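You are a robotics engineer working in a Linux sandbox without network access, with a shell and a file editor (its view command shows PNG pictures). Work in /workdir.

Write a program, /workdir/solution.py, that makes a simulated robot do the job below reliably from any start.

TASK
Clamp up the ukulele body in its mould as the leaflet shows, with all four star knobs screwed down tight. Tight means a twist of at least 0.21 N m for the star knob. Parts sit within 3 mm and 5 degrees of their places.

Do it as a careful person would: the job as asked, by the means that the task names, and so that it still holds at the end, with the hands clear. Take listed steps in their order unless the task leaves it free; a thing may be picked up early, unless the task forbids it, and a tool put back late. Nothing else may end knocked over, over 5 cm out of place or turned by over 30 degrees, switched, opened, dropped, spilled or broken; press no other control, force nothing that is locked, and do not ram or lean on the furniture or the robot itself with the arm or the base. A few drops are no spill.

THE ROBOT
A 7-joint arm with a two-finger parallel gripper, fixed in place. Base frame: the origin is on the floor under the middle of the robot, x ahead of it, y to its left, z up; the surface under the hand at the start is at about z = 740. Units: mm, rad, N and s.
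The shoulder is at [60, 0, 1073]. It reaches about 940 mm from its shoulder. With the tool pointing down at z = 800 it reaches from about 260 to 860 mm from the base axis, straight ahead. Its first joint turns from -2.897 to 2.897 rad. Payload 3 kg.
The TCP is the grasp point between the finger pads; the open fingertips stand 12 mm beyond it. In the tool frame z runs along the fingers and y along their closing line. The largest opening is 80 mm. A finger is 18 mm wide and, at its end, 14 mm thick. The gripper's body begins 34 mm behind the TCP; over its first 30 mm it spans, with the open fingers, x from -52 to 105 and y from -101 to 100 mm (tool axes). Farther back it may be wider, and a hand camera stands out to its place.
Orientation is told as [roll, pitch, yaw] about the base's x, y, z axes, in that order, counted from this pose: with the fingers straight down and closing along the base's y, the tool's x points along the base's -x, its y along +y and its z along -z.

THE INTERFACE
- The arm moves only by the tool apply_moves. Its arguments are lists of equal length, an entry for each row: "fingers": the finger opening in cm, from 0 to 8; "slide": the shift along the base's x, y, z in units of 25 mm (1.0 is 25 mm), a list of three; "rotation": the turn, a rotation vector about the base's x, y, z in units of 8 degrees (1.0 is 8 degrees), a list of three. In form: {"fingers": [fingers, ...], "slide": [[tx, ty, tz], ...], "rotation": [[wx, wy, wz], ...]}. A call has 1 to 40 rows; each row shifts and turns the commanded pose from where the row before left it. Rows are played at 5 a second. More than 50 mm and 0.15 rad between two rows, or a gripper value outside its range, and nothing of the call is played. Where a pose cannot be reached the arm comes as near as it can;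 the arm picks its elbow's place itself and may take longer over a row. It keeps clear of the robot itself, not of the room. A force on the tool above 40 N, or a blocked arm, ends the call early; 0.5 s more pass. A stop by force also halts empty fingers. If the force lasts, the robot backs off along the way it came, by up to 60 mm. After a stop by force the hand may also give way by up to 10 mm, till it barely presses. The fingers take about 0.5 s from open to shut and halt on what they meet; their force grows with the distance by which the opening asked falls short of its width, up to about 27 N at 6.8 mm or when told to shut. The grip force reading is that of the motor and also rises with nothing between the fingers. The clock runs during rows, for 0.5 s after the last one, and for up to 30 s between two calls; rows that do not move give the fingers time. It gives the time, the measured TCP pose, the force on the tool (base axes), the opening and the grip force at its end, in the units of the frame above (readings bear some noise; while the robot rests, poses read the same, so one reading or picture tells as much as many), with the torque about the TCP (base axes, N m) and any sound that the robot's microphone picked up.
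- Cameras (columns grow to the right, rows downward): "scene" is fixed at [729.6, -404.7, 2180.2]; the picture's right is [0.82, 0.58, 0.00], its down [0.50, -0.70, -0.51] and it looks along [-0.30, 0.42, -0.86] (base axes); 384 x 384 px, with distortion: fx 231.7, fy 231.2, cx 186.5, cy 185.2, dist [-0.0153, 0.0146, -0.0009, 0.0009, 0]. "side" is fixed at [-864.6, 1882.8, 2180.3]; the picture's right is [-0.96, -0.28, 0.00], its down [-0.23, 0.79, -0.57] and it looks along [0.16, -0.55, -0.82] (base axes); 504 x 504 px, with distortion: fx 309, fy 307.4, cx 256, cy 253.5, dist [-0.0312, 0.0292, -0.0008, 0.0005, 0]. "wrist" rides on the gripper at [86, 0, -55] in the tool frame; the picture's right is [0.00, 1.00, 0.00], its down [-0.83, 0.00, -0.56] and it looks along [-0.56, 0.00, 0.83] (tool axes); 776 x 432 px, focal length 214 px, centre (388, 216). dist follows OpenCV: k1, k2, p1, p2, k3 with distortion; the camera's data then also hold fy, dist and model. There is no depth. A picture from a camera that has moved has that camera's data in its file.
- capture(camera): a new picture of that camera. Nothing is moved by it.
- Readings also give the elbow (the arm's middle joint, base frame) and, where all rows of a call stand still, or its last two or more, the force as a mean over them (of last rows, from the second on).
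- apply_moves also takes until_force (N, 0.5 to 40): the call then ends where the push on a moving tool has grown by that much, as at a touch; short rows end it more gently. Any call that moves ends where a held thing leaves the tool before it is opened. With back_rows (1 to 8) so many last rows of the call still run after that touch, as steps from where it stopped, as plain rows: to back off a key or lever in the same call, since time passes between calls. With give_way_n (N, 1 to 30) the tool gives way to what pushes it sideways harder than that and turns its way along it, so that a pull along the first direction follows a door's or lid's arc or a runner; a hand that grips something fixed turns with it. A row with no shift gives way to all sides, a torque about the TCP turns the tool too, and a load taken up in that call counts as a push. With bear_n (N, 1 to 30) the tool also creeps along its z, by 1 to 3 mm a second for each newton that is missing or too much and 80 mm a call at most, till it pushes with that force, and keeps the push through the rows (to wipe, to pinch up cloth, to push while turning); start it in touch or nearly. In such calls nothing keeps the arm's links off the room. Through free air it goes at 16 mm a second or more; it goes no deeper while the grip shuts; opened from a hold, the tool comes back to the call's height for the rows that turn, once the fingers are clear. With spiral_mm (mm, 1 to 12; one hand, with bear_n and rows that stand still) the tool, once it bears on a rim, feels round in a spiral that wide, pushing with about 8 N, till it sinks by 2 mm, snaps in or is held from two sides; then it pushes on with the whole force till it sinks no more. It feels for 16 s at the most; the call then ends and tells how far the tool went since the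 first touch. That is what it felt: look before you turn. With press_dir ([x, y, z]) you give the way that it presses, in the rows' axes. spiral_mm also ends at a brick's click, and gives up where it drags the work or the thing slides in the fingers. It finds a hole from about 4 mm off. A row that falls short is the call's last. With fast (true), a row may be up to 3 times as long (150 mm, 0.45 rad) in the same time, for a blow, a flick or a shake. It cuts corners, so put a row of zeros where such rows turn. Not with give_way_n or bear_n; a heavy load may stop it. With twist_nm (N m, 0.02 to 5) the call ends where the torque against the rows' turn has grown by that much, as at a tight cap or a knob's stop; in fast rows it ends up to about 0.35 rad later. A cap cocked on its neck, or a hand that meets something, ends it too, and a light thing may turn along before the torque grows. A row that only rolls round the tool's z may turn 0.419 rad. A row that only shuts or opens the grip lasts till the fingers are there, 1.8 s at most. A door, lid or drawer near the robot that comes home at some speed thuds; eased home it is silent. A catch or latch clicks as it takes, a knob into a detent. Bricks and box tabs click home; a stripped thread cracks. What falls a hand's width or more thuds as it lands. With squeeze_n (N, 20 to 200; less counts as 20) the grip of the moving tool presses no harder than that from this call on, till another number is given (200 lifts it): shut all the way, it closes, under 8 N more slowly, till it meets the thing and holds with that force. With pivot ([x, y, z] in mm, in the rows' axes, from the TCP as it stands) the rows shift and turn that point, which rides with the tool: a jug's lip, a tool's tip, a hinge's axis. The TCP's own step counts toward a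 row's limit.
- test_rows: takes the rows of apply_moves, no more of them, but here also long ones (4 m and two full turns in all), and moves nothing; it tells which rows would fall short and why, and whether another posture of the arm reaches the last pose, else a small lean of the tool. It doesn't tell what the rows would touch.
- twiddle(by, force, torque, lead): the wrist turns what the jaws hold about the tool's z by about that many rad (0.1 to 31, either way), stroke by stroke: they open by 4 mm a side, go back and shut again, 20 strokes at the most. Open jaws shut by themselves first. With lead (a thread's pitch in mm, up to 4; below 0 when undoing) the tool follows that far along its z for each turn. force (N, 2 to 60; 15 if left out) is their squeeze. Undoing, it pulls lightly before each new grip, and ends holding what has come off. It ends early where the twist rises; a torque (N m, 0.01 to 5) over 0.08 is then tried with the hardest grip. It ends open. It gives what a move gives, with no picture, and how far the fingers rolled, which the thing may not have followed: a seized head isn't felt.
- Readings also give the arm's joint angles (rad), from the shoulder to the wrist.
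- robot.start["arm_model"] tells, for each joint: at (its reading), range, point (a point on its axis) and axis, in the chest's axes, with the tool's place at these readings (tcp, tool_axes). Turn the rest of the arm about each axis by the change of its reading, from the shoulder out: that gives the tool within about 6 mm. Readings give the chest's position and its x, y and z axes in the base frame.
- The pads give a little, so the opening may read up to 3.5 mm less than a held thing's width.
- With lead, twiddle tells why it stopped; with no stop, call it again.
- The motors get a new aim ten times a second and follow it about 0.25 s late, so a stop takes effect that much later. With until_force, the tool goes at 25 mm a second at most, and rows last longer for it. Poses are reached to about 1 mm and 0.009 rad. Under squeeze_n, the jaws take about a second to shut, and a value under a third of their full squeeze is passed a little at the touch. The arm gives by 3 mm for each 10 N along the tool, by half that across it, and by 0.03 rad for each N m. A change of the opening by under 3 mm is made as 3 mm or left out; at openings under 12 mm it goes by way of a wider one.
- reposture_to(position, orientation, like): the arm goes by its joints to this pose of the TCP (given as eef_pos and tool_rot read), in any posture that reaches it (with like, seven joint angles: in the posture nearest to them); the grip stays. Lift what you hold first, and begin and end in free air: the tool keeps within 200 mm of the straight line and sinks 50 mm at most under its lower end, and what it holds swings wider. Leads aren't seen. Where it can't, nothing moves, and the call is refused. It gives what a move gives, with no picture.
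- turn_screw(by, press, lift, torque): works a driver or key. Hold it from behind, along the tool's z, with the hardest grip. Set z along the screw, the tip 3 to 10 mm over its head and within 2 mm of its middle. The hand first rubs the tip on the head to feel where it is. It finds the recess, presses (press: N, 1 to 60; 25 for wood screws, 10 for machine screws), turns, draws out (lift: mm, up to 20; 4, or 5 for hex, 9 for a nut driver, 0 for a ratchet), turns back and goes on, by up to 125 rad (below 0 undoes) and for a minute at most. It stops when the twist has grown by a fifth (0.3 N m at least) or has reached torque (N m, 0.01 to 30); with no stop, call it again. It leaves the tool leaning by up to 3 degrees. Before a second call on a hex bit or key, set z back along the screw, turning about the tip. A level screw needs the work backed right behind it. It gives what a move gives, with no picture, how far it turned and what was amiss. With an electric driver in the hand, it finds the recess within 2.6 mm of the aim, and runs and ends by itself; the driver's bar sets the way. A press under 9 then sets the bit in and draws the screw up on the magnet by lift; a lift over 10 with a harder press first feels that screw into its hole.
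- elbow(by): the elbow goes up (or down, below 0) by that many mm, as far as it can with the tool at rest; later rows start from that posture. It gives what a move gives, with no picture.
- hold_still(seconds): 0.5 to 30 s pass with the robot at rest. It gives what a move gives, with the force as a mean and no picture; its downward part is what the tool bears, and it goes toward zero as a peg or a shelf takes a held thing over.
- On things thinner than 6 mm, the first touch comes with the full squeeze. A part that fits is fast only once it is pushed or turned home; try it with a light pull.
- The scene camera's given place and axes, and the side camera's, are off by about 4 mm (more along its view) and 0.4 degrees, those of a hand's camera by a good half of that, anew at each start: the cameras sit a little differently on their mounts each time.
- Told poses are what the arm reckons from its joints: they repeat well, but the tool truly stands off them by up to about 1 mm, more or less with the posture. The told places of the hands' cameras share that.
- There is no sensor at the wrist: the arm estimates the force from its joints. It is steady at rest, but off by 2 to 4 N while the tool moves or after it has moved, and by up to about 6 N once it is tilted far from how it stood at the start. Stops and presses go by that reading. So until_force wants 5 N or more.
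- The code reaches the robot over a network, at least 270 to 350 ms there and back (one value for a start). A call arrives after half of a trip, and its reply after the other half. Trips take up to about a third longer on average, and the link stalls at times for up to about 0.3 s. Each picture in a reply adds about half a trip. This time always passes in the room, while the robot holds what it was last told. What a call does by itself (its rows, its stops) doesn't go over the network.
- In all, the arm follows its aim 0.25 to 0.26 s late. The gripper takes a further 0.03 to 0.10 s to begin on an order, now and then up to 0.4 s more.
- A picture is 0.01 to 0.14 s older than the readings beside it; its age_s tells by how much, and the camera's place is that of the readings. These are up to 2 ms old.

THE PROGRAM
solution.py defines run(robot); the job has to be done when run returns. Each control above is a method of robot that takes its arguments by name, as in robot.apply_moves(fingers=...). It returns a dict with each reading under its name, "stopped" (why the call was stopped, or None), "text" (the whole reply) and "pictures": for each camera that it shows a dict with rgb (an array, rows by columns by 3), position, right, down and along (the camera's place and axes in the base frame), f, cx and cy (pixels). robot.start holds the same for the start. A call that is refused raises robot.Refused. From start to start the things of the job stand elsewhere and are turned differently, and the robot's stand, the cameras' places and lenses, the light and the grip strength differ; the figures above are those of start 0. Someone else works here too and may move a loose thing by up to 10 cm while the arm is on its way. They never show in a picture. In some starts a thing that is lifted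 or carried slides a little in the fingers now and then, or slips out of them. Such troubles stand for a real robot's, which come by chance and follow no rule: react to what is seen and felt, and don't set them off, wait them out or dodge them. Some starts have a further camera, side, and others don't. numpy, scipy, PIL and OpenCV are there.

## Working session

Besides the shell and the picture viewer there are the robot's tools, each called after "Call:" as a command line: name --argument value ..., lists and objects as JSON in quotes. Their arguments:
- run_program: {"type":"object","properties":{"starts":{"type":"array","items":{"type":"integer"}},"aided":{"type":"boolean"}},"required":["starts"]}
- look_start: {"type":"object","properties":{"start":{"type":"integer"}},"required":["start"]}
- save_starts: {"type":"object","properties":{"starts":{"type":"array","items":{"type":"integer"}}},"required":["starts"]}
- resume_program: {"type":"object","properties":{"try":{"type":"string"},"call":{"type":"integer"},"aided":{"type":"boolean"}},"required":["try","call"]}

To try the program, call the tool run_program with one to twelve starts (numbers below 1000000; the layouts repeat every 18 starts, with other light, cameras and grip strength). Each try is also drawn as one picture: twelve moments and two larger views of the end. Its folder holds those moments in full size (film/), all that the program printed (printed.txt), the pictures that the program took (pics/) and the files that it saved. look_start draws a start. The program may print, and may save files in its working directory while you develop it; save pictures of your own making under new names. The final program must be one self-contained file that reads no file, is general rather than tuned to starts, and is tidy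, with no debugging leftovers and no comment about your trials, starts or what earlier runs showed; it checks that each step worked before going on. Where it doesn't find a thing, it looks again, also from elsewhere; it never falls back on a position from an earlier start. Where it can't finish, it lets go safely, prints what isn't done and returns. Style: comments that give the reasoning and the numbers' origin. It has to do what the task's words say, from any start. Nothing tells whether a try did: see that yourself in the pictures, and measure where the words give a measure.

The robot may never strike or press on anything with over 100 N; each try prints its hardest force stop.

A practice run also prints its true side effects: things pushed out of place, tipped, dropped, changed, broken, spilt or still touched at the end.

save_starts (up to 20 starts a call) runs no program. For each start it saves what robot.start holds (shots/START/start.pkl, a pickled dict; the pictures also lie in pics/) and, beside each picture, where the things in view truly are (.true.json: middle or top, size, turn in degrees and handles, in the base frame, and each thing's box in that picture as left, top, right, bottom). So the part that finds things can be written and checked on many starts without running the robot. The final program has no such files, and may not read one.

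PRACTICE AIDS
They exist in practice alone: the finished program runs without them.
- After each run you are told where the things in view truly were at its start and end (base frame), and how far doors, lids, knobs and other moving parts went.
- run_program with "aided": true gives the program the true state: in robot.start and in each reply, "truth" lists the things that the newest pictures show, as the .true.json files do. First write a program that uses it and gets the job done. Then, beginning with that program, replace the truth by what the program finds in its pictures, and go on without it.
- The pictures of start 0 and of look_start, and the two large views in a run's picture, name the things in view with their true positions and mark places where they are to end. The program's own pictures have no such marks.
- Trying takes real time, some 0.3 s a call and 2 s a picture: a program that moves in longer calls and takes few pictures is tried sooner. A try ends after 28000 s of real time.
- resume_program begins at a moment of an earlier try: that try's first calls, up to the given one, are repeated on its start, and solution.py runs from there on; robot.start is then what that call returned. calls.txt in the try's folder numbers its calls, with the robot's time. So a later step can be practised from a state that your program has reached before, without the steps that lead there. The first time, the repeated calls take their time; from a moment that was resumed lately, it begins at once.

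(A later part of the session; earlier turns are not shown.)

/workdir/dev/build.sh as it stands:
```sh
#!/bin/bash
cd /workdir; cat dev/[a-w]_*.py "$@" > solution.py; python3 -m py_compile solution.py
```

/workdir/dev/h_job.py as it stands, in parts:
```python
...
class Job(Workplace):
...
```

```bash
cd /workdir; cat dev/e_arm.py dev/f_plan.py
```

```text
# ----------------------------------------------------------------------------
# The arm: what it reaches, what it would touch, and how it is moved
# ----------------------------------------------------------------------------
class Trouble(Exception):
    """A step didn't go as meant."""


class Dropped(Trouble):
    """The part has left the fingers."""


class Missing(Trouble):
    """A part is nowhere to be seen, or can't be taken where it is; trying again won't help."""


class Chain:
    """The arm's joints, from robot.start["arm_model"]."""

    def __init__(self, start):
        model = start["arm_model"]
        chest = pose(start["chest position"], np.array(start["chest axes"]).T)
        self.rest, self.range = np.array(model["at"]), np.array(model["range"])
        self.point = carry(chest, model["point"])
        self.axis = unit(model["axis"]) @ chest[:3, :3].T
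        self.tool = chest @ pose(model["tcp"], squared(np.array(model["tool_axes"]).T))
        self.cross = np.array([np.cross(np.eye(3), a) for a in self.axis])
        self.shoulder = self.point[0]

    def forward(self, q):
        """The tool's pose, and each joint's point and axis."""
        turn = (q - self.rest)[:, None, None]
        steps = np.eye(3) + np.sin(turn) * self.cross + (1 - np.cos(turn)) * (self.cross @ self.cross)
        R, p = np.eye(3), np.zeros(3)
        points, axes = np.empty((7, 3)), np.empty((7, 3))
        for k in range(7):
            points[k], axes[k] = R @ self.point[k] + p, R @ self.axis[k]
            R = R @ steps[k]
            p = points[k] - R @ self.point[k]
        return pose(p, R) @ self.tool, points, axes

    def solve(self, T, q, lift=0.0):
        """Joint angles near q that reach T, or None. `lift` draws the elbow up on the way. A joint at
        its stop is left out, which near the base swings the elbow aside, as the robot does too.
        The last joint's stops are left to the caller."""
        low, high = np.r_[self.range[:6, 0] + 0.02, -np.inf], np.r_[self.range[:6, 1] - 0.02, np.inf]
        for _ in range(50):
            tool, points, axes = self.forward(q)
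            error = gap(tool, T) * np.repeat([1, 200], 3)      # a rad counts as 200 mm
            if np.linalg.norm(error) < 0.5:
                return q
            J, free = np.vstack([np.cross(axes, tool[:3, 3] - points).T, 200 * axes.T]), np.ones(7)
            for _ in range(2):
                inverse = (J * free).T @ np.linalg.inv((J * free) @ J.T + 50 * np.eye(6))
                step = inverse @ error - lift * free.min() * q[2] * (np.eye(7) - inverse @ J)[2]
                free = free * ~((q <= low) & (step < 0) | (q >= high) & (step > 0))
                if free.all():
                    break
            q = np.clip(q + step / max(1, np.abs(step).max() / 0.4), low, high)

    def roll_left(self, q):
        """How far the last joint is from its nearer stop."""
        return min(q[6] - self.range[6, 0], self.range[6, 1] - q[6])

    def posture(self, T):
        """The elbow-up posture for T, or None. Where the elbow has to swing aside it may go either
        way, so both must do; and the last joint keeps some play for an elbow that strays."""
        bearing = np.arctan2(T[1, 3], T[0, 3] - self.shoulder[0])
        for swing in (0.3, -0.3):
            q = np.array([bearing - swing, 0.4, swing, 1.8, 0, 0.94, 0])
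            q[6] = rotvec(self.forward(q)[0][:3, :3].T @ T[:3, :3])[2]
            q = self.solve(T, q, lift=0.5)
            if q is None:
                return None
            q[6] = self.range[6].mean() + wrap(q[6] - self.range[6].mean())
            if self.roll_left(q) < 0.25:
                return None
            if q[3] < self.range[3, 1] - 0.1:
                break
        return q

    def balls(self, q):
        """Wrist and forearm as balls (x, y, z, radius); the forearm bulges along the wrist's axis."""
        _, points, axes = self.forward(q)
        back = unit(points[3] - points[5])
        return np.array([np.r_[points[5] + along * back + aside * axes[5], radius] for along, aside, radius in
                         ((0, 0, 60), (0, 65, 55), (0, -65, 55), (80, 50, 55), (80, -50, 55), (170, 0, 75), (270, 0, 70))])


def hand_boxes(opening):
    """The hand as rounded boxes (x0, x1, y0, y1, z0, z1, radius) in the tool's frame."""
    half = opening / 2
    finger = [(9, 14, -6, 12), (10, 22, -17, -6), (10.5, 28, -34, -17)]      # half width, thickness, z0, z1
    return np.array([(-x, x, half, half + y, z0, z1, 0) for x, y, z0, z1 in finger]
                    + [(-x, x, -half - y, -half, z0, z1, 0) for x, y, z0, z1 in finger]
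                    + [(-19, 19, -96, 96, -58, -39, 5), (-26, 26, -97, 97, -100, -62, 7),      # body
                       (-52, 0, -20, 20, -85, -45, 0), (21, 89, 0, 0, -63, -63, 17),           # its lug, the camera
                       (-30, 30, -40, 40, -130, -130, 35), (0, 0, 0, 0, -215, -150, 52)])      # flange, last joint


class Space:
    """What stands around, for telling how near the robot comes to it."""
    ROOMY = 20.0      # larger clearances aren't told apart

    def __init__(self, mould, things):
        self.to_mould = inv(mould)
        self.cloud = np.vstack([np.zeros((0, 3))] + [carry(t.T, t.skin) for t in things]).astype(np.float32)

    def level(self, points):
        """The height of the workboard or the bench under each point."""
        x, y, _ = carry(self.to_mould, points).T
        return np.where((x > BOARD_X[0]) & (x < BOARD_X[1]) & (np.abs(y) < BOARD_Y), BOARD, BENCH)

    def ground(self, points):
        """The bench beyond the work isn't surveyed, so it is taken to be piled with things: low ones
        at the two ends, tall ones along the wall."""
        x, y, _ = carry(self.to_mould, points).T
        return self.level(points) + np.max([70 * (y < -550), 20 * (y > 610), 80 * (x > 440), 220 * (x > 540)], 0)

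    def sunk(self, thing, T):
        """How deep a thing at T would stick in the bench, or the other things in its first prism."""
        points, prism = carry(T, thing.skin), thing.shape[0]
        local = carry(inv(T), self.cloud)
        local = local[np.all((local > prism.low) & (local < prism.high), 1)]
        local = local[prism.covers(local[:, :2])]
        depth = np.minimum(local - prism.low, prism.high - local).min(1)
        # A point just over the workboard's edge may belong to a thing that leans on it.
        under = np.min([self.level(points + step) for step in 2.5 * np.vstack([np.eye(3)[:2], -np.eye(3)[:2]])], 0)
        return max(np.max(under - points[:, 2]), 2 * depth.max(initial=0))

    def over_ground(self, poses, boxes):
        """How far the boxes stay above the ground, for each of these poses."""
        corners = np.where(CORNERS[:, None], boxes[:, 0:6:2], boxes[:, 1:6:2]).reshape(-1, 3)
        points = (corners @ poses[:, :3, :3].transpose(0, 2, 1) + poses[:, None, :3, 3]).reshape(-1, 3)
        return np.min((points[:, 2] - self.ground(points)).reshape(len(poses), -1) - np.tile(boxes[:, 6], 8), 1)

    def boxes_clear(self, T, boxes):
        low, high, radius = boxes[:, 0:6:2], boxes[:, 1:6:2], boxes[:, 6]
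        clear = self.over_ground(T[None], boxes)[0]
        if clear < 0:
            return clear
        local = (self.cloud - T[:3, 3].astype(np.float32)) @ T[:3, :3].astype(np.float32)
        reach = radius[:, None] + self.ROOMY
        for axis, (a, b) in enumerate(zip((low - reach).min(0), (high + reach).max(0))):
            local = local[(local[:, axis] > a) & (local[:, axis] < b)]
        out = np.maximum(np.maximum(low - local[:, None], local[:, None] - high), 0)
        return min(clear, np.min(np.sqrt(np.einsum("ijk,ijk->ij", out, out)) - radius, initial=self.ROOMY))

    def balls_clear(self, balls):
        under = balls[:, 2] - balls[:, 3]
        high = self.cloud[self.cloud[:, 2] > under.min() - self.ROOMY]
        away = cdist(high, balls[:, :3]) - balls[:, 3]
        return min(np.min(under - self.ground(balls[:, :3])), np.min(away, initial=self.ROOMY))

    def hand_clear(self, tool, opening):
        return self.boxes_clear(tool, hand_boxes(opening))

    def thing_clear(self, thing, T):
        return self.boxes_clear(T, np.r_[np.c_[thing.low, thing.high].ravel(), 0][None])


def between(A, B, pace=35.0, spin=0.0):
    """Poses from A (left out) to B, a row apart. The turn about the vertical is made apart from
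    the rest, so that a `spin` of a whole turn can send it the other way round."""
    turn = B[:3, :3] @ A[:3, :3].T
    yaw = np.arctan2(turn[1, 0] - turn[0, 1], turn[0, 0] + turn[1, 1])
    lean, way = rotvec(rot(-Z * yaw) @ turn), B[:3, 3] - A[:3, 3]
    yaw -= spin * np.sign(yaw)
    rows = int(max(np.linalg.norm(way), 250 * (abs(yaw) + np.linalg.norm(lean))) / pace) + 1
    return [pose(A[:3, 3] + t * way, rot(Z * yaw * t) @ rot(lean * t) @ A[:3, :3])
            for t in np.arange(1, rows + 1) / rows]


class Arm:
    def __init__(self, robot):
        self.robot, self.chain = robot, Chain(robot.start)
        self.note(robot.start)
        self.aim, self.fingers = self.tool, 80.0      # what the robot was last told
        picture = robot.start["pictures"]["wrist"]
        self.mount = Mount(picture, self.tool)
        self.first_view = View(picture, self.tool, self.opening, self.mount)

    def note(self, reply):
        self.tool = pose(reply["eef_pos"], Rotation.from_euler("xyz", reply["tool_rot"]).as_matrix() @ DOWN)
        self.joints, self.force = np.array(reply["joint angles"]), np.array(reply["force"])
        self.opening, self.reply = reply["opening"], reply

    def rest(self):
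        """Waits for the arm to settle: the wrist still turns a little after a move's reply."""
        self.note(self.robot.hold_still(seconds=0.5))

    def look(self):
        self.rest()
        return View(self.robot.capture(camera="wrist")["pictures"]["wrist"], self.tool, self.opening, self.mount)

    def play(self, poses, **options):
        """Goes through the poses, a row each. Returns why the robot stopped short, if it did."""
        for first in range(0, len(poses), 40):
            rows = poses[first:first + 40]
            steps = np.array([gap(A, B) for A, B in zip([self.aim] + rows, rows)])
            self.note(self.robot.apply_moves(fingers=[self.fingers / 10] * len(rows), slide=(steps[:, :3] / 25).tolist(),
                                             rotation=(steps[:, 3:] / deg(8)).tolist(), **options))
            self.aim = rows[-1]
            if self.reply["stopped"]:
                self.aim = self.tool
                if "left the tool" in self.reply["stopped"]:
                    raise Dropped("a part slipped from the fingers")
                return self.reply["stopped"]

    def glide(self, poses):
        """Moves through free air."""
        stopped = self.play(poses + poses[-1:] * 2)
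        off, turned = apart(self.aim, self.tool)
        # A landing has a lasting error of up to 1.5 mm and a chance one of 0.3 mm. Later steps
        # are counted from where the arm truly got, less some of the chance.
        self.aim = nudged(self.aim, gap(self.aim, self.tool) * (1 if off > 0.8 or turned > 0.006 else 0.6))
        if stopped or off > 6 or turned > 0.05:
            raise Trouble(stopped or "the arm didn't get where it was sent")

    def line(self, goal, pace=20.0):
        self.glide(between(self.aim, goal, pace))

    def creep(self, goal, pace=3.0):
        """Moves till it touches something: 8 N is twice the error of the force reading."""
        return self.play(between(self.aim, goal, pace), until_force=8)

    def set_fingers(self, opening):
        self.fingers = opening
        self.play([self.aim])

    def clearances(self, poses, q, space, opening, load=None):
        """The clearance at each pose, ending with a negative one at the first that can't be reached."""
        for T in poses:
            q = self.chain.solve(T, q)
            if q is None or self.chain.roll_left(q) < 0.03:
                yield -100.0
                return
            yield min(space.hand_clear(T, opening), space.balls_clear(self.chain.balls(q)),
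                      space.thing_clear(load, T @ load.held) if load else space.ROOMY)

    def route(self, goal, space, load=None):
        """Rows to the goal: straight up, across and straight down, as low as is clear by 12 mm."""
        start, opening = self.aim, max(self.opening, self.fingers)
        end = self.chain.posture(goal)
        if end is None:
            return None
        at_start, at_goal = (next(self.clearances([T], q, space, opening, load))
                             for T, q in ((start, self.joints), (goal, end)))
        top = max(start[2, 3], goal[2, 3])
        ways = list(itertools.product((6, 0.5), (0, 25, 55, 90, 140, 210), (0, 130), (0, 2 * np.pi)))
        if load:      # a bow may take it past the bench's edge, so it is the last resort
            ways.sort(key=lambda way: way[2])
        for least, rise, inwards, spin in ways:
            A, B = (raised(T, top + rise - T[2, 3]) for T in (start, goal))
            up, across, down = between(start, A), between(A, B, spin=spin), between(B, goal)
            if inwards:      # bow the way in towards the robot, around the leaflet
                bow = inwards * np.sin(np.pi * np.arange(1, len(across) + 1) / len(across))
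                across = [shifted(T, -by * unit(T[:3, 3] * [1, 1, 0])) for T, by in zip(across, bow)]
                across = [T for a, b in zip([A] + across, across) for T in between(a, b)]
            needed = ([min(least, at_start - 1)] * len(up) + [12] * (len(across) - 1)
                      + [min(least, at_goal - 1)] * (len(down) + 1))
            rows = up + across + down
            if all(c >= n for c, n in zip(self.clearances(rows, self.joints, space, opening, load), needed)):
                return rows

    def travel(self, goal, space, load=None):
        rows = self.route(goal, space, load)
        if rows is None:
            raise Trouble("no clear way for the arm")
        self.follow(rows)

    def follow(self, rows):
        """Goes a route, and brings back up an elbow that was swung aside near the base."""
        self.glide(rows)
        if abs(self.joints[2]) > 0.5 and self.joints[3] < 2.8:
            self.note(self.robot.elbow(by=300))
            self.aim = self.tool


# ----------------------------------------------------------------------------
# Planning how a part gets to its seat
# ----------------------------------------------------------------------------
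def backed(tool, by):
    return shifted(tool, -by * tool[:3, 2])


class Move:
    """Takes a part, seen as lying at `start`, with a grip and brings it to `end`."""

    def __init__(self, cost, grip, start, end):
        self.cost, self.grip, self.start, self.end = cost, grip, start, end


class Planner:
    """A part that lies badly is first set down on a free spot and taken anew: leaning the hand one way
    to take it and the other way to set it down turns it over by up to a right angle."""
    HOVER = 50.0      # the hand closes in on a part from this far

    def __init__(self, chain, space, part, seat, spot):
        self.chain, self.space, self.part, self.seat = chain, space, part, seat
        self.staged = [shifted(T, spot) for T in part.stances(part.ups, deg(30))]
        self.onward = {}

    @staticmethod
    def slant_cost(tools):
        """Beyond 57 degrees, or 40 about its own x, the hand's body would be on the bench."""
        down, rolled = -tools[..., 2, 2], np.abs(tools[..., 2, 1])
        return np.where((down > 0.54) & (rolled < 0.65), 2 * (1 - down) + 2 * rolled, np.inf)

    def room_cost(self, tool, opening):
        """Grows as the hand nears things and the elbow straightens; infinite where it won't do."""
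        clear = self.space.hand_clear(tool, opening)
        q = self.chain.posture(tool) if clear > 0.8 else None
        if q is None or self.chain.posture(backed(tool, self.HOVER)) is None:
            return np.inf
        clear = min([clear, self.space.balls_clear(self.chain.balls(q)) - 5]
                    + [self.space.hand_clear(backed(tool, by), opening) for by in (12, 28, self.HOVER)])
        return 3 / clear + 0.3 / max(q[3] - 0.3, 0.1) + 0.1 / self.chain.roll_left(q) if clear > 0.8 else np.inf

    def easiest(self, poses, costs, tool, opening):
        """The cheapest of the first three poses of the part at which the hand can be with this grip."""
        found = []
        for k in np.argsort(costs):
            if np.isinf(costs[k]) or len(found) == 3:
                break
            cost = costs[k] + self.room_cost(poses[k] @ tool, opening)
            found += [(cost, poses[k])] if cost < np.inf else []
        return min(found, key=lambda f: f[0], default=(np.inf, None))

    def resting(self, tool, opening):
        """Where to put the part down with the tool at this pose in its frame, or None. The fingertips
        may touch down a little before it does."""
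        ends = np.array([raised(S, 3) @ twin for S in self.staged for twin in self.part.twins])
        costs = self.slant_cost(ends @ tool) + 3 * (np.abs(ends[:, 2, 2]) < 0.9)
        end = self.easiest(ends, costs, tool, opening)[1]
        return None if end is None else raised(end, -3)

    def way(self, T, stops, enough=10):
        """The first move of a way from T to the seat with that many stops, or None."""
        ends = [(self.seat, 0.0)]
        if stops:
            if stops not in self.onward:
                self.onward[stops] = [(S, self.way(S, stops - 1, 2)) for S in self.staged]
            ends = [(S, move.cost) for S, move in self.onward[stops] if move]
            if not ends:
                return None
        twins = self.part.twins
        starts, later = T @ twins, np.repeat([cost for _, cost in ends], len(twins))
        ends = np.vstack([S @ twins for S, _ in ends])
        options = []
        for grip in self.part.holds if stops else self.part.grips:
            taking, leaving = self.slant_cost(starts @ grip.T), self.slant_cost(ends @ grip.T) + later
            options.append((grip.cost + taking.min() + leaving.min(), grip, taking, leaving))
        found = []
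        for least, grip, taking, leaving in sorted(options, key=lambda option: option[0]):
            if np.isinf(least) or len(found) == enough:
                break
            # The bench alone rules out most grips, and is quickly tested.
            leaving = np.where(self.space.over_ground(ends @ grip.T, hand_boxes(grip.after)) > 0.8, leaving, np.inf)
            cost, start = self.easiest(starts, taking, grip.T, grip.before) if leaving.min() < np.inf else (np.inf, None)
            more, end = self.easiest(ends, leaving, grip.T, grip.after) if start is not None else (np.inf, None)
            found += [Move(grip.cost + cost + more, grip, start, end)] if end is not None else []
        return min(found, key=lambda move: move.cost, default=None)
```

```bash
cd /workdir; cat dev/g_cell.py; cat dev/x4.py; cat dev/t19.py
```

```text
# ----------------------------------------------------------------------------
# The workplace: where things are, and looking at them
# ----------------------------------------------------------------------------
def missing_kinds(parts):
    """One part of each shape that has no known place, with the number of them."""
    missing = [part for part in parts if part.T is None]
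    return [(part, sum(other.shape is part.shape for other in missing))
            for part in {id(part.shape): part for part in missing}.values()]


class Workplace:
    SURE = 0.72      # a true pose has over 0.8 of its edges borne out, a false one seldom over 0.7

    def __init__(self, robot):
        self.arm = Arm(robot)
        self.mould = Thing("mould", MOULD)
        # As a screen it is a little lower, so that it doesn't hide the foot of what stands on it.
        self.board = Thing("workboard", WORKBOARD + RESTS, screen=[box(*BOARD_X, -BOARD_Y, BOARD_Y, BENCH, BOARD - 2)])
        self.leaflet = Thing("leaflet", LEAFLET)
        self.parts = kit()
        self.load = None      # the part in the hand

    def things(self, without=()):
        return [t for t in [self.mould, self.board, self.leaflet] + self.parts
                if t.T is not None and t is not self.load and t not in without]

    def space(self, *without):
        return Space(self.mould.T, self.things(without))

    def screens(self, view, thing):
        """The bodies that may hide a thing in a view."""
        bodies = [(t.screen, t.T) for t in self.things([thing])]
        if self.load not in (None, thing):
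            bodies.append((self.load.shape, view.tool @ self.load.held))
        return bodies

    def lose(self, part, T):
        """Forgets a part's pose; it was at T last."""
        part.last_seen = np.r_[part.centre(T)[:2], BOARD]
        self.load = part.T = None

    def travel(self, goal):
        self.arm.travel(goal, self.space(), self.load)

    def look_at(self, spot, distance, turn=0.0, pitch=0.3):
        """A picture of a spot, with the camera facing `turn` away from the arm's own direction or
        as near to that as the arm can; None if it can't. At a pitch of 0.6 the camera looks straight down."""
        outwards = np.arctan2(spot[1], spot[0] - self.arm.chain.shoulder[0])
        space = self.space()
        for further, less, aside in itertools.product((1, 1.4, 2), (0, 0.3, 0.6), (0, -0.5, 0.5, -1)):
            R = rot(Z * (outwards + turn + aside * np.copysign(1, turn))) @ rot(Y * (pitch - less)) @ DOWN
            camera = pose(R=R) @ self.arm.mount.T
            goal = pose(spot - camera[:3, 3] - further * distance * camera[:3, 2], R)
            # The hand stays above any part that may stand there unseen.
            roomy = goal[2, 3] > BOARD + 85 and space.hand_clear(goal, 80) > 12
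            rows = roomy and self.arm.route(goal, space, self.load)
            if rows:
                self.arm.follow(rows)
                return self.arm.look()

    def spot_mould(self):
        """Finds the mould roughly: in the first picture, else from high up on an arc over the bench."""
        arm, view = self.arm, self.arm.first_view
        for bearing in (0, 0.7, -0.7, 1.4, -1.4, None):
            T, share = find_mould(view)
            if share > self.SURE:
                return T
            if bearing is not None:
                arm.line(raised(arm.aim, max(0, 1130 - arm.aim[2, 3])))
                arm.line(flat(0, 0, 1130, bearing) @ pose((470, 0, 0), rot(Y * 0.25) @ DOWN), 35)
                view = arm.look()
        raise Trouble("the mould isn't to be seen")

    def survey(self):
        """Finds the mould and the leaflet, and calibrates the camera on the mould."""
        self.mould.T = self.board.T = self.spot_mould()
        # Till the leaflet is seen, it is taken to stand right behind the workboard.
        self.leaflet.T = self.mould.T @ flat(BOARD_X[1], 0, BENCH) @ LEAFLET_FRAME
        views = []
        for x, y, z, yaw, pitch in ((70, 0, 1010, 0, 0), (20, 0, 930, 0, 0.45), (0, 0, 930, 1.57, 0), (0, 0, 930, 2.8, 0),
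                                    (0, 0, 930, -1.4, 0), (0, 0, 930, 0, -0.15)):
            goal = self.mould.T @ pose((x, y, z), rot(Z * yaw) @ rot(Y * pitch) @ DOWN)
            if self.arm.chain.posture(goal) is not None:
                self.travel(goal)
                views.append(self.arm.look())
        self.mould.T = self.board.T = M = calibrate(views, MOULD, self.mould.T)
        say('mould', M[:3, 3], np.degrees(yaw_of(M)), borne_out(views, MOULD, M))  #DBG
        if borne_out(views, MOULD, M) < self.SURE:
            raise Trouble("the mould doesn't look as it should")
        # Parts with a rest are expected on it; each is looked at before it is taken.
        for part in self.parts:
            part.T = None if part.home is None else M @ part.home
        found = find_leaflet([views[0], views[-1]], M, [(BAR, M @ place) for place in BAR_HOMES])
        self.leaflet.T = self.leaflet.T if found is None else found

    def take_stock(self):
        """Finds the loose parts. They are laid out in the leaflet's order, the blocks and the spreader
        near the braces and the knobs near the washers, so that is where the search begins."""
        knobs = [part for part in self.parts if part.shape is KNOB]
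        others = [part for part in self.parts if part.home is None and part not in knobs]
        for parts, centres in ((others, [(220, -210), (220, -350)]), (knobs, [(-80, 410), (140, 420)])):
            self.search(parts, [carry(self.mould.T, (x, y, BOARD)) for x, y in centres], 150)
        # A part that is still missing may be hidden by another; it is hunted again when its turn comes.
        self.hunt([part for part in self.parts if part.T is None])

    def hunt(self, parts, near=None):
        """Looks for parts around a spot, then ever farther from it over all the bench that is in reach."""
        spots = carry(self.mould.T, [(x, y, BOARD) for x in (-60, 100, 260) for y in range(-480, 481, 160)])
        if near is not None:
            spots = [near, near] + sorted(spots, key=lambda spot: np.linalg.norm(spot - near))
        for k, spot in enumerate(spots):
            if all(part.T is not None for part in parts):
                return
            self.search(parts, [spot], 125, twist=0.6 * (k % 2))

    def finder(self, centres, distance, looks):
        self.arm.fingers = 80
        views = [self.look_at(centre, distance, turn, pitch) for centre in centres for turn, pitch in looks]
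        return Finder([view for view in views if view], self.things(), self.space())

    def search(self, parts, centres, radius, twist=0.0):
        """Gives a place to those of the parts that are seen within a radius of the centres."""
        looks = ((twist, 0.3), (twist + 0.9, 0.2), (twist - 0.9, 0.2)) if len(centres) == 1 else ((0.5, 0.3), (-0.5, 0.1))
        far = self.finder(centres, 210, looks)
        if not far.views:
            return
        self.assign(parts, [(*guess, part) for part, count in missing_kinds(parts)
                            for place in far.places(part, centres, radius, count + 2)
                            for guess in far.poses(part, place, False)], 0.8)
        # What is left unexplained is looked at from close by.
        tried = []
        while missing_kinds(parts) and len(tried) < len(parts) + 1:
            far = Finder(far.views, self.things(), self.space())
            places = [place for part, _ in missing_kinds(parts) for place in far.places(part, centres, radius, len(tried) + 1)
                      if all(np.linalg.norm(place - other) > 20 for other in tried)]
            if not places:
                return
            tried.append(places[0])
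            say('closer look', carry(inv(self.mould.T), places[0]))  #DBG
            near = self.finder(places[:1], 150, ((twist + 0.7, 0.45), (twist - 0.7, 0.15)))
            for leaning in (False, True) if near.views else ():
                if self.assign(parts, [(*guess, part) for part, _ in missing_kinds(parts)
                                       for guess in near.poses(part, places[0], leaning)], self.SURE if leaning else 0.82):
                    break

    def assign(self, parts, guesses, least):
        """Takes the guesses (rating, pose, a part of that kind) best first. Tells if any was taken."""
        say('guesses', [(g[2].name[:4], round(float(g[0]), 2)) for g in sorted(guesses, key=lambda guess: -guess[0])[:8]])  #DBG
        taken = False
        for rating, T, kind in sorted(guesses, key=lambda guess: -guess[0]):
            part = next((part for part in parts if part.shape is kind.shape and part.T is None), None)
            if part and rating > least and self.vacant(part, T):
                part.T, taken = self.settled(part, T), True
                say('found', part.name, rating, self.tell(part))  #DBG
        return taken

    def vacant(self, part, T):
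        centres = [other.centre() for other in self.parts if other.T is not None and other.radius < 60]
        return self.space(part).sunk(part, T) < 5 and all(np.linalg.norm(part.centre(T) - c) > 12 for c in centres)

    def settled(self, part, T):
        """Pictures tell height and slant least well: a part that nearly lies flat does so exactly."""
        ups = np.array([twin[:3, :3] @ up for twin in part.twins for up in part.ups]) @ T[:3, :3].T
        up = ups[ups[:, 2].argmax()]
        level = nudged(T, np.r_[0, 0, 0, np.cross(up, Z)])
        points = carry(level, part.skin)
        above = np.min(points[:, 2] - self.space().level(points))
        return raised(level, -above) if up[2] > np.cos(deg(4.5)) and abs(above) < 3 else T

    def free_spot(self, part):
        """A place on the workboard with room all round, easy to reach: where the sides stood, if it is clear."""
        spots = carry(self.mould.T, [(x, y, BOARD) for x in range(-80, 81, 20) for y in range(-350, -219, 20)])
        cloud = self.space(part).cloud
        room = cdist(spots[:, :2], cloud[cloud[:, 2] > BOARD + 2, :2]).min(1)
        reach = np.linalg.norm((spots - self.arm.chain.shoulder)[:, :2], axis=1)
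        return spots[np.argmax(np.minimum(room, 120) - 0.2 * np.abs(reach - 500))]

    def tell(self, part):  #DBG
        T = inv(self.mould.T) @ part.T  #DBG
        return f"at {part.centre(T).round(1)} up {T[2, :3].round(2)} x {T[:3, 0].round(2)}"  #DBG




import pickle, time, traceback, base64, zlib
LOG=[]; STATES=[]; OUT=open('log.txt','w'); DEG=np.array([1,1,1,57.3,57.3,57.3]); CALLS=[0]; T0=time.time()
np.set_printoptions(precision=2,suppress=True,linewidth=200)
STATE=None
def say(*a):
    print(f'[{len(LOG)} c{CALLS[0]} {time.time()-T0:.0f}s]',*[round(float(x),2) if isinstance(x,(float,np.floating)) else x for x in a],file=OUT,flush=True)
class Counted:
    def __init__(s,r): s._r=r; s.start=r.start; s.Refused=r.Refused
    def __getattr__(s,n):
        f=getattr(s._r,n)
        def g(**k): CALLS[0]+=1; return f(**k)
        return g
def logged(w):
    arm=w.arm
    def look():
        arm.rest(); r=arm.robot.capture(camera='wrist'); v=View(r['pictures']['wrist'],arm.tool,arm.opening,arm.mount)
        LOG.append(dict(pic=r['pictures']['wrist'],tool=arm.tool,opening=arm.opening,truth=r.get('truth'),q=arm.joints,parts=[(p.T,p.held if p is w.load else None) for p in w.parts],done=[p.done for p in w.parts],call=CALLS[0],leaflet=w.leaflet.T)); return v
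    arm.look=look
def restored(robot):
    S=pickle.loads(zlib.decompress(base64.b64decode(STATE))); r=Counted(robot); CALLS[0]=S['call']
    r.start=dict(S['start'],**{k:v for k,v in robot.start.items() if k!='pictures'}); r.start['chest position']=S['start']['chest position']; r.start['chest axes']=S['start']['chest axes']
    w=Job(r); w.arm.mount.T=S['mount']; w.mould.T=w.board.T=S['M']; w.leaflet.T=S['leaflet']; w.arm.fingers=w.arm.opening
    for p,(T,H),d in zip(w.parts,S['parts'],S['done']):
        p.T,p.done,p.held=T,d,H
        if H is not None: w.load=p; w.arm.fingers=0
    return w
def main(w):
    (w.work if STATE is None else w.assemble)(); w.withdraw(100); print('done')
def run(robot):
    cv2.setNumThreads(1)
    w=Job(Counted(robot)) if STATE is None else restored(robot); logged(w)
    try: main(w)
    except Exception: say(traceback.format_exc()); print(traceback.format_exc()[-300:])
    finally:
        pickle.dump(dict(log=LOG,M=w.mould.T,mount=w.arm.mount.T),open('close.pkl','wb'))
exec(open('/workdir/dev/lib.py').read())
import time
cv2.setNumThreads(1)
class W(Job):
    def __init__(s,i):
        D=pickle.load(open(f'/workdir/v/stock{i}.pkl','rb')); M=D['M']; s.mould=Thing('m',MOULD,M); s.board=Thing('b',WORKBOARD+RESTS,M); s.leaflet=Thing('l',LEAFLET,D['leaflet']); s.parts=kit(); s.load=None
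        s.arm=type('A',(),{})(); s.arm.chain=Chain(pickle.load(open(f'/workdir/shots/{i}/start.pkl','rb')))
        for p,T in zip(s.parts,D['parts']): p.T=T
if __name__=='__main__':
  out=[]; say=lambda *a: out.append(a)
  for i in map(int,sys.argv[1:]):
    w=W(i); s=''
    for p in w.parts:
        if p.T is not None:
            t=time.time()
            try:
                m,last=w.plan(p); a=out[-1]
                if not last or m.cost>4.5: s+=f" {p.name[:6]}:{a[3]} c{m.cost:.1f} t{a[-1].round().astype(int)} {time.time()-t:.0f}s;"
            except Missing: s+=f" {p.name[:6]}:NONE {time.time()-t:.0f}s;"
        p.T=w.mould.T@p.seat
    print(i,s,flush=True)
```

```bash
cd /workdir; cat dev/h_job.py
```

```text
# ----------------------------------------------------------------------------
# The job
# ----------------------------------------------------------------------------
# The twist that ends a stroke. The arm's torque reading strays by up to 0.2 N m, which
# still leaves more than the 0.21 N m that the task asks for.
TWIST = 0.45


class Job(Workplace):
    grip = None      # how the load is held

    # -- Looking ---------------------------------------------------------------
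    def refit(self, part, view, spread=(3, 3, 1, 0.02, 0.02, 0.05)):
        """Corrects the pose of a part that isn't in the hand. Returns the share of it that is borne out."""
        T, share = fit([view], part.shape, part.T, spread, self.screens(view, part), (7, 5, 3, 2, 1.5),
                       max(1.2, part.radius / 40))
        say('  refit', part.name, gap(part.T, T) * DEG, share)  #DBG
        part.T = T
        return share

    def see_load(self, view):
        """Measures how the part sits in the fingers. It can only slide along the pads and pivot on them."""
        part, tool = self.load, view.tool
        if view.opening < self.grip.width / 2:
            raise Dropped(f"the {part.name} is gone from the fingers")
        # A knob may also spin between the pads till it lies on its lobes.
        spins, axes, others = [0], tool[:3, :3], self.screens(view, part)
        if part.shape is KNOB:
            spins, up = (0, 15, 30, 45), (tool @ part.held)[:3, 2]
            axes = squared(np.c_[np.cross(axes[:, 1], up), axes[:, 1], up])

        def rated(T):
            return fit([view], part.shape, T, (2, 0.4, 2, 0.03, 0.06, 0.03 if len(spins) == 1 else 0.3), others,
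                       (6, 4, 2.5, 1.5), 1.5, axes)

        T, share = rated(tool @ part.held)
        for enough, swing, travel in ((0.85, 30, 8), (0.65, 80, 16)):
            if share < enough:
                stances = [pose(R=tool[:3, :3] @ rot(Y * deg(angle))) @ part.held @ flat(0, 0, 0, deg(spin))
                           for angle in np.arange(-swing, swing + 0.1, min(120 / part.radius, 5)) for spin in spins]
                spots = carry(tool, [(x, 0, z) for x in range(-travel, travel + 1, 2) for z in range(-6, travel + 5, 2)])
                guesses = sweep([Grain(view, [])], part.shape, stances, spots, 2, 3)
                # The pose that it had is the likelier one, and wins a tie.
                T, share = max([(T, share)] + [(G, s - 0.03) for G, s in map(rated, guesses)], key=lambda found: found[1])
        say('  held', carry(inv(tool) @ T @ inv(part.held), 0 * Z), gap(part.held, inv(tool) @ T)[3:] * 57.3, share, self.arm.opening)  #DBG
        if share < 0.5:
            raise Trouble(f"can't make out how the {part.name} is held")
        part.held = inv(tool) @ T

    def see_mould(self, view):
        """The mould as the hand sees it from here, which takes out the arm's own error of about a millimetre."""
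        T, share = fit([view], MOULD, self.mould.T, (1.5, 1.5, 1, 0.003, 0.003, 0.005), self.screens(view, self.mould),
                       (3, 2, 1.5), 3)
        say('  mould', carry(T, RIM * Z) - carry(self.mould.T, RIM * Z), gap(self.mould.T, T)[3:] * 57.3, share)  #DBG
        return T

    @staticmethod
    def strays(part, T, seat):
        """How far each corner of a part at T is from its place."""
        corners = np.where(CORNERS, part.low, part.high)
        return carry(T, corners) - carry(seat, corners)

    # -- Taking and putting down -------------------------------------------------
    def planner(self, part):
        # The big parts have room only where they came from.
        spot = self.free_spot(part) if part.radius < 100 else carry(self.mould.T, part.centre(part.home))
        if part.radius >= 100:
            spot[2] = part.bottom(part.home)
        return Planner(self.arm.chain, self.space(part), part, self.mould.T @ part.seat, spot)

    def plan(self, part):
        """The next move for a part, and whether that takes it to its seat."""
        planner = self.planner(part)
        for stops in range(4):
            move = planner.way(part.T, stops)
            if move:
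                say('plan', part.name, 'stops', stops, 'cost', move.cost, 'grip', move.grip.T[:3, 3], move.grip.T[:3, 1], 'tilt', np.degrees(np.arccos(-np.array([(move.start @ move.grip.T)[2, 2], (move.end @ move.grip.T)[2, 2]]).clip(-1, 1))))  #DBG
                return move, stops == 0
        raise Missing(f"can't get a grip on the {part.name}")

    def take(self, part, move):
        """Looks at the part from close by, since it may have been moved, grips it and lifts it."""
        arm, grip = self.arm, move.grip
        part.T, arm.fingers = move.start, grip.before
        self.travel(backed(part.T @ grip.T, Planner.HOVER))
        if self.refit(part, arm.look()) < 0.62:
            self.lose(part, move.start)
            raise Trouble(f"the {part.name} isn't where it was")
        if apart(move.start, part.T)[0] > 5:
            raise Trouble(f"the {part.name} has shifted")
        goal = part.T @ grip.T
        arm.line(backed(goal, 14))
        if arm.creep(goal, 4) and apart(goal, arm.tool)[0] > 2:
            arm.line(backed(arm.aim, 40))
            raise Trouble(f"something is in the way of the grip on the {part.name}")
        arm.set_fingers(0)
        say('  gripped', arm.opening, arm.force, gap(goal, arm.tool) * DEG)  #DBG
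        if not max(grip.width / 2, grip.width - 5) < arm.opening < grip.width + 3.5:
            arm.set_fingers(grip.before)
            arm.line(backed(arm.aim, 40))
            raise Trouble(f"the fingers missed the {part.name}")
        part.held, self.load, self.grip = inv(grip.T), part, grip
        arm.line(raised(arm.aim, 30), 10)

    def let_go(self):
        arm, part = self.arm, self.load
        part.T, self.load = arm.tool @ part.held, None
        arm.set_fingers(self.grip.after)
        arm.line(backed(arm.aim, 45))

    def set_down(self, part, end):
        arm = self.arm
        self.travel(raised(end, 25) @ inv(part.held))
        self.see_load(arm.look())
        goal = raised(end, 0.3) @ inv(part.held)
        arm.line(raised(goal, 6))
        stop = arm.creep(goal, 2.5)
        say('  set down', stop and stop[:18], arm.force, gap(goal, arm.tool) * DEG)  #DBG
        self.let_go()
        part.T = self.settled(part, part.T)

    def park(self):
        """Puts the load down on a free place, whichever way it is held."""
        part = self.load
        self.arm.creep(raised(self.arm.aim, part.depth + 5), 5)
        end = self.planner(part).resting(inv(part.held), self.grip.after)
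        if end is None:
            raise Missing(f"there is no room to put the {part.name} down")
        self.set_down(part, end)

    # -- Fitting -------------------------------------------------------------------
    def feel_down(self, goal, depth, sway):
        """Lowers the load 4 mm past the tops of its pins or the edge of its slot, `depth` above the goal.
        To find the way in, it first strokes to and fro in ever new directions, bearing with 2 to 7 N.
        Rows under 1 mm aren't played, and each is doubled for the arm to follow."""
        if sway:
            rows = [shifted(goal, Z * (depth - z) + sway * rot(Z * k * deg(155)) @ X)
                    for k, z in enumerate(np.linspace(0.5, 2.3, 15))]
            self.arm.play([T for T in rows for _ in range(2)], until_force=16)
        return self.arm.play([raised(goal, depth - 4)] * 2, until_force=8)

    def enter(self, part, seat):
        """Gets the part onto its pins or into its slot, which have no lead-in. A long part that catches
        at one end pivots in the fingers without any force to be felt: a picture tells."""
        arm = self.arm
        for sway in (0, 1.0, 1.5, 1.0, 2.0, 1.5, 2.5):
            goal = seat @ inv(part.held)
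            if self.space().hand_clear(raised(goal, 3), self.grip.after) < 0:
                raise Trouble(f"the {part.name} has slid too far in the fingers")
            arm.line(raised(goal, part.depth + 3), 8)
            stop = self.feel_down(goal, part.depth, sway)
            self.see_load(arm.look())
            heights = self.strays(part, arm.tool @ part.held, seat)[:, 2]
            say('  enter', sway, stop and stop[:18], arm.force, 'heights', heights.min() - part.depth, heights.max() - part.depth, self.off(seat))  #DBG
            if heights.max() < part.depth - 1.8:
                return
            arm.line(raised(arm.aim, max(part.depth + 2 - heights.min(), 3)), 8)
        raise Trouble(f"the {part.name} doesn't go in")

    def off(self, seat):  #DBG
        return (np.kron(np.eye(2), self.mould.T[:3, :3].T) @ gap(seat, self.arm.tool @ self.load.held)) * DEG  #DBG

    def seat(self, part, end):
        """Brings the held part to its seat, lets go and checks that it stays there."""
        arm, first, second = self.arm, part is self.parts[0], part is self.parts[1]
        nominal = inv(self.mould.T) @ end
        # The spreader passes the short brace's pockets on their neck side and slides under them.
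        # The second side passes the ends of the first a little wide, above the mould's rim.
        aside, height = (-24 * Y, 36) if part.shape is SPREADER else (-3 * X, 41) if second else (0 * X, None)
        self.travel(raised(self.mould.T @ shifted(nominal, aside), part.over) @ inv(part.held))
        view = arm.look()
        self.see_load(view)
        M = self.see_mould(view)
        # The sides go in a little short of the mould's wall, so as not to catch on its rim.
        seat = M @ shifted(nominal, -1.5 * X if first else 0.5 * X if second else 0 * X)
        if height:
            arm.line(raised(M @ shifted(nominal, aside), height) @ inv(part.held), 8)
            arm.creep(raised(seat, height) @ inv(part.held))
        self.enter(part, seat)
        # The fingertips reach 1.5 mm under a washer, and a knob stops at the start of its thread.
        stop = arm.creep(raised(seat, 2.5 if part.shape is WASHER else THREAD - 2 if part.shape is KNOB else 0.5) @ inv(part.held))
        if first:
            arm.creep(M @ shifted(nominal, 0.7 * X + 0.5 * Z) @ inv(part.held))
        say('  down', stop and stop[:18], arm.force, self.off(seat))  #DBG
        self.let_go()
        self.check(part, raised(M @ nominal, THREAD if part.shape is KNOB else 0))

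    def check(self, part, seat):
        """A single picture mixes up height and slant, so it is asked whether it fits the part in its seat
        about as well as in any pose nearby."""
        view, left = self.arm.look(), part.T
        part.T = seat
        in_seat, seated = self.refit(part, view, (0.5, 0.5, 0.3, 0.002, 0.002, 0.2 if part.shape is KNOB else 0.005)), part.T
        part.T = left
        anywhere = self.refit(part, view, (3, 3, 3, 0.05, 0.05, 0.05))
        say('==', part.name, in_seat, anywhere, gap(seat, seated) * DEG, gap(seat, part.T) * DEG)  #DBG
        if in_seat > max(0.55, anywhere - 0.15) and apart(seat, seated)[0] < 2.5:
            part.T, part.done = seated, True
            return
        if anywhere < 0.62:
            self.lose(part, left)
        raise Trouble(f"the {part.name} isn't in its seat")

    def install(self, part):
        """Takes a part to its seat. After any trouble it begins anew from how things then lie."""
        for _ in range(16):
            try:
                if self.load:
                    self.park()
                if part.T is None:
                    self.hunt([part], part.last_seen)
                if part.T is None:
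                    raise Missing(f"can't find the {part.name}")
                move, last = self.plan(part)
                self.take(part, move)
                (self.seat if last else self.set_down)(part, move.end)
            except Missing:
                raise
            except Trouble as trouble:
                say('TROUBLE', trouble, self.arm.opening, carry(inv(self.mould.T), self.arm.tool[:3, 3]), self.arm.reply['text'][-160:].replace('\n', ' | '))  #DBG
                if self.load and (isinstance(trouble, Dropped) or self.arm.opening < self.grip.width / 2):
                    self.lose(part, self.arm.tool @ part.held)
            if part.done:
                return
        raise Missing(f"the {part.name} won't go in")

    # -- Screwing the knobs down -----------------------------------------------------
    def straddle(self, knob):
        """Brings the open fingers round a knob on its stud, with the wrist wound back a quarter turn
        from its middle. The axis is taken halfway between the stud as surveyed and the knob as seen."""
        arm, stud = self.arm, carry(self.mould.T, knob.seat[:3, 3])
        upright = flat(*(stud + knob.T[:3, 3])[:2] / 2, knob.T[2, 3], yaw_of(knob.T))
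        postures = [(T, arm.chain.posture(T)) for T in upright @ knob.twins @ knob.grips[0].T]
        goal = min([(T, q) for T, q in postures if q is not None],
                   key=lambda found: abs(found[1][6] - arm.chain.range[6].mean() + np.pi / 2))[0]
        arm.fingers = 40
        self.travel(raised(goal, 30))
        if arm.creep(goal, 6) and apart(goal, arm.tool)[0] > 3:
            raise Trouble("the fingers don't get round a star knob")
        return goal

    def stroke(self, begin, angle, rows):
        """Turns the knob, pressing a little so that its thread takes, and goes back with open fingers.
        Tells whether the knob held back: the twist ended the stroke, or the lobes forced the jaws apart,
        which with their 15 mm lever takes 0.3 N m even of a weak grip of 20 N."""
        arm = self.arm
        arm.set_fingers(0)
        width = arm.opening
        stopped = arm.play([raised(begin, -0.4 * a) @ flat(0, 0, 0, a) for a in angle * np.arange(1, rows + 1) / rows],
                           twist_nm=TWIST)
        say('    stroke', stopped and stopped[:30], (arm.tool[:3, :3].T @ arm.reply['torque']), arm.force, arm.opening, arm.joints[6])  #DBG
        held_back = width > 20 and ("torque" in (stopped or "") or arm.opening > width + 1.5)
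        turned = wrap(yaw_of(begin) - yaw_of(arm.tool) - angle / 2) + angle / 2
        arm.set_fingers(40)
        back = int(abs(turned) / 0.4) + 1
        arm.glide([raised(begin, -PITCH * turned / (2 * np.pi)) @ flat(0, 0, 0, turned * k / back) for k in range(back)[::-1]])
        return held_back

    def wind(self, knob, strokes, angle=np.pi, rows=8):
        """Gives a knob so many strokes, or fewer if it holds back. Half a turn is three lobes, so the
        fingers meet its flats again. Returns whether it held back, and its height above its seat."""
        arm, begin, stopped = self.arm, self.straddle(knob), False
        while strokes and not stopped:
            strokes, stopped = strokes - 1, self.stroke(begin, angle, rows)
            begin, knob.T = (raised(T, -PITCH * angle / (2 * np.pi) * (not stopped)) for T in (begin, knob.T))
        view = arm.look()
        arm.line(raised(arm.aim, 30))
        others = self.screens(view, knob)
        # It may have stayed behind, if its thread didn't take at once.
        T, share = max((fit([view], KNOB, knob.T @ flat(0, 0, z, deg(spin)), (1, 1, 2, 0.01, 0.01, 0.2), others,
                            (6, 4, 2.5, 1.5), 1.2) for spin in (0, 15, 30, 45) for z in (0, 2.5)),
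                       key=lambda found: found[1])
        say('  knob', gap(self.mould.T @ knob.seat, T) * DEG, share)  #DBG
        if share < 0.55:
            raise Trouble("a star knob isn't to be seen on its stud")
        knob.T = T
        return stopped, T[2, 3] - knob.seat[2, 3]

    def run_down(self, knob):
        """Spins a knob down to just above its washer. Any further and it would lever the bar about
        the soundboard's edge, lifting the other end above the start of the thread."""
        height = knob.T[2, 3] - knob.seat[2, 3]
        for _ in range(6):
            if height < 2.2:
                return
            _, height = self.wind(knob, int(np.clip(round((height - 1.7) / (PITCH / 2)), 1, 6)))
        raise Trouble("a star knob doesn't run down its thread")

    def tighten(self):
        """Goes crosswise round the knobs, a stroke at a time, till each has held back. Then each must
        hold back a short slow stroke as well, and be seen down on its washer. Both strokes end between
        two flats, where slipping jaws show."""
        knobs = [self.parts[k] for k in (-4, -1, -3, -2)]
        loose = knobs
        for _ in range(14):
            if loose:
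                loose = [knob for knob in loose if not self.wind(knob, 1, deg(200), 16)[0]]
                continue
            tries = [self.wind(knob, 1, deg(25), 8) for knob in knobs]
            loose = [knob for knob, (stopped, height) in zip(knobs, tries) if not stopped or height > 1.8]
            if not loose:
                return
        raise Trouble("a star knob doesn't come tight")

    # -- The whole -------------------------------------------------------------------
    def persist(self, step, *arguments):
        """Does a step with empty fingers, and again if it goes wrong."""
        for left in (2, 1, 0):
            try:
                return step(*arguments)
            except Trouble as trouble:
                say('TROUBLE', trouble)  #DBG
                if not left:
                    raise
                self.withdraw(40)

    def withdraw(self, height):
        """Puts down what is held, opens the fingers and lifts the hand."""
        if self.load:
            try:
                self.park()
            except Trouble:
                # Lowered till it touches, it is at least not dropped.
                self.arm.creep(raised(self.arm.aim, BENCH - self.arm.aim[2, 3]), 5)
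                self.let_go()
        self.arm.set_fingers(max(self.arm.fingers, 40))
        self.arm.creep(raised(self.arm.aim, height), 5)

    def work(self):
        self.persist(self.survey)
        self.persist(self.take_stock)
        self.assemble()

    def assemble(self):
        for part in self.parts:
            if not part.done:
                self.install(part)
            if part.shape is KNOB:
                self.persist(self.run_down, part)
        self.persist(self.tighten)
```

```bash
cd /workdir; ls runs/021_start15; ls runs/021_start15/pics | wc -l; head -30 runs/021_start15/log.txt | cut -c1-150; tail -3 runs/021_start15/calls.txt | cut -c1-200; cat dev/lib.py; cat dev/t23.py; nproc; free -g
```

```text
calls.txt
close.pkl
film
film.png
log.txt
pics
printed.txt
solution.py
94
[0 c436 1s] plan star knob stops 0 cost 1.5 grip [0. 0. 8.] [-0. -1. -0.] tilt [0. 0.]
[1 c440 3s]   refit star knob [ 0.36 -0.48  0.81  0.24  0.04  0.08] 0.93
[1 c443 5s]   gripped 25.8 [-2.3  1.2  0.4] [ 0.58 -0.05 -0.21  0.57 -0.04 -0.08]
[2 c447 9s]   held [-0.9   0.28 -0.16] [-0.49 -0.7   0.49] 0.72 25.8
[2 c447 9s]   mould [-0.4  -0.21  0.31] [-0.08 -0.12 -0.06] 0.93
[3 c451 15s]   held [ 0.07  0.01 -0.04] [ 0.02 -0.08 -0.27] 0.74 25.8
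[3 c451 15s]   enter 0 None [-2.7  1.7  0.1] heights -4.38 -4.29 [-0.26 -0.48  7.77 -0.13  0.06  0.46]
[3 c452 17s]   down stopped in row 2:  [-2.1  2.2 -0.3] [ 0.03 -0.05  5.47 -0.1   0.11 -0.06]
[4 c456 20s]   refit star knob [ 0.23 -0.23 -0.06  0.    0.    0.34] 0.91
[4 c456 20s]   refit star knob [ 0.17 -0.2   0.17  0.4   0.06  0.35] 0.91
[4 c456 20s] == star knob 0.91 0.91 [ 0.23 -0.23 -0.06  0.    0.    0.34] [ 0.23 -0.22 -0.06  0.24  0.07  0.29]
[4 c460 26s]     stroke None [-0.04 -0.21 -0.1 ] [-4.2  1.   4. ] 25.8 1.01 []
[4 c464 33s]     stroke None [ 0.12 -0.24 -0.08] [-3.5 -1.   4.5] 25.8 1.0 []
[4 c468 41s]     stroke None [ 0.16 -0.17 -0.12] [-3.1  0.7  3.1] 25.8 1.0 []
[4 c472 48s]     stroke None [ 0.26 -0.01 -0.17] [-1.8  2.   0.4] 25.8 1.0 []
[4 c476 55s]     stroke None [ 0.01 -0.22 -0.13] [-3.7  0.8  3.7] 25.8 1.01 []
[4 c480 62s]     stroke None [ 0.24 -0.41  0.01] [-0.9 -0.2  0.4] 25.8 1.0 []
[5 c485 65s]   knob [  0.87  -0.62   3.06   0.08  -0.35 -59.66] 0.83
[5 c489 72s]     stroke None [ 0.05  0.04 -0.13] [-4.6  0.2  3.6] 25.8 0.99 []
[5 c493 82s]     stroke None [ 0.19 -0.29 -0.08] [-5.2 -0.2  0.1] 25.8 1.0 []
[5 c497 91s]     stroke None [ 0.12 -0.19 -0.08] [-4.8 -0.2  1.4] 25.8 1.01 []
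[6 c502 96s]   knob [  0.89  -0.94   1.64   0.08  -0.7  -60.72] 0.85
[6 c502 96s] plan star knob stops 0 cost 1.28 grip [0. 0. 8.] [0. 1. 0.] tilt [0. 0.]
[7 c505 99s]   refit star knob [ 0.43 -0.26  1.2   0.17  0.19 -0.11] 0.94
[7 c508 101s]   gripped 25.8 [-2.9  0.4  1.3] [-0.68  0.32  0.2  -0.16 -0.08 -0.15]
[8 c512 106s]   held [0.35 0.33 0.81] [ 0.23 -0.4   0.28] 0.8 25.8
[8 c512 106s]   mould [-0.06 -0.08  0.16] [-0.13 -0.01  0.01] 0.94
[9 c516 111s]   held [ 0.06  0.05 -0.02] [ 0.15 -0.06  0.39] 0.83 25.8
[9 c516 111s]   enter 0 None [-1.6 -0.5 -0.1] heights -3.66 -3.57 [-0.34 -0.03  8.48  0.01 -0.14 -0.35]
[9 c517 114s]   down stopped in row 2:  [-1.   0.6  2.3] [-0.46  0.11  5.48  0.05 -0.3  -0.35]
940 1782.5 s hold_still
941 1783.0 s capture
942 1784.8 s apply_moves
import glob,os,pickle,sys,json
_g=globals(); say=print; import numpy as np; DEG=np.array([1,1,1,57.3,57.3,57.3])
for _f in sorted(glob.glob('/workdir/dev/[a-w]_*.py')):
    exec(compile(open(_f).read(),_f,'exec'),_g)
np.set_printoptions(precision=2,suppress=True,linewidth=170)
def tool_of(r): return pose(r['eef_pos'],Rotation.from_euler('xyz',r['tool_rot']).as_matrix()@DOWN)
def load(path):
    L=pickle.load(open(path,'rb')); mount=Mount(L[0]['pic'],tool_of(L[0]['r']))
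    V=[View(l['pic'],tool_of(l['r']),l['r']['opening'],mount) for l in L]
    for v,l in zip(V,L): v.truth=l.get('truth')
    return V
def grid(ims,n):
    ims=list(ims)
    while len(ims)%n: ims.append(ims[0]*0)
    return np.vstack([np.hstack(ims[k:k+n]) for k in range(0,len(ims),n)])
def show(v,C,w,h,s,bodies=(),gamma=.7,others=(),past_hand=True,spacing=2.0,pts=None,text=None):
    c=v.project(np.array(C,float))
    M=np.array([[1/s,0,c[0]-w/2/s],[0,1/s,c[1]-h/2/s]])
    im=cv2.warpAffine(np.ascontiguousarray(v.rgb[:,:,::-1]),M,(w,h),flags=cv2.INTER_CUBIC|cv2.WARP_INVERSE_MAP)
    im=(255*(im/255.)**gamma).astype(np.uint8)
    def dot(p,col):
        q=(p-c)*s+[w/2,h/2]
        if np.all(np.abs(q)<1e4): cv2.circle(im,tuple(int(x) for x in np.round(q*16)),16,col,-1,cv2.LINE_AA,4)
    for k,(b,T) in enumerate(bodies):
        e=Edges(v,b,T,list(others)+[x for j,x in enumerate(bodies) if j!=k],spacing,past_hand)
        for p in e.pixels: dot(p,(0,255,0))
    if pts is not None:
        for p in v.project(pts): dot(p,(255,0,255))
    if text: cv2.putText(im,str(text),(3,14),0,.5,(0,255,255),1,cv2.LINE_AA)
    return im
def survey(i):
    f,M,T=pickle.load(open('/workdir/dev/surveys.pkl','rb'))[i]; V=load('/workdir/'+f); V[0].mount.T=T
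    return V,M
def close(path):
    D=pickle.load(open(path,'rb')); m=Mount(D['log'][0]['pic'],np.eye(4)); m.T=D['mount']
    V=[View(l['pic'],l['tool'],l['opening'],m) for l in D['log']]
    for v,l in zip(V,D['log']): v.__dict__.update({k:x for k,x in l.items() if k not in('pic','tool','opening')})
    return V,D['M']
exec(open('/workdir/dev/t19.py').read().split("if __name__")[0])
ALL=pickle.load(open('/workdir/dev/alltruth.pkl','rb'))
for i in map(int,sys.argv[1:]):
    w=W(i); M=w.mould.T; print('layout',i,'leaflet',(inv(M)@w.leaflet.T)[:2,3].round(),round(np.degrees(yaw_of(inv(M)@w.leaflet.T))))
    for k,p in enumerate(w.parts):
        if p.home is None:
            if p.T is None: print('  ',k,p.name,'missing',[(carry(inv(M),t['centre']).round(),t['tilt']) for t in ALL[i] if t['name']==p.name]); continue
            print('  ',k,p.name[:6],w.tell(p),'r',round(np.linalg.norm((p.centre()-w.arm.chain.shoulder)[:2])))
2
               total        used        free      shared  buff/cache   available
Mem:               3           0           3           0           0           3
Swap:              0           0           0
```

```bash
cd /workdir; cat > dev/x7.py <<'EOF'
Job.run_down=lambda s,k: None
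Job.tighten=lambda s: None
EOF
dev/build.sh dev/x4.py dev/x7.py; python3 dev/t23.py 0 1 2 3 4 5 6 7 8 9 10 11 12 13 14 15 16 17 > v/loose.txt
```

```text
(no output)
```

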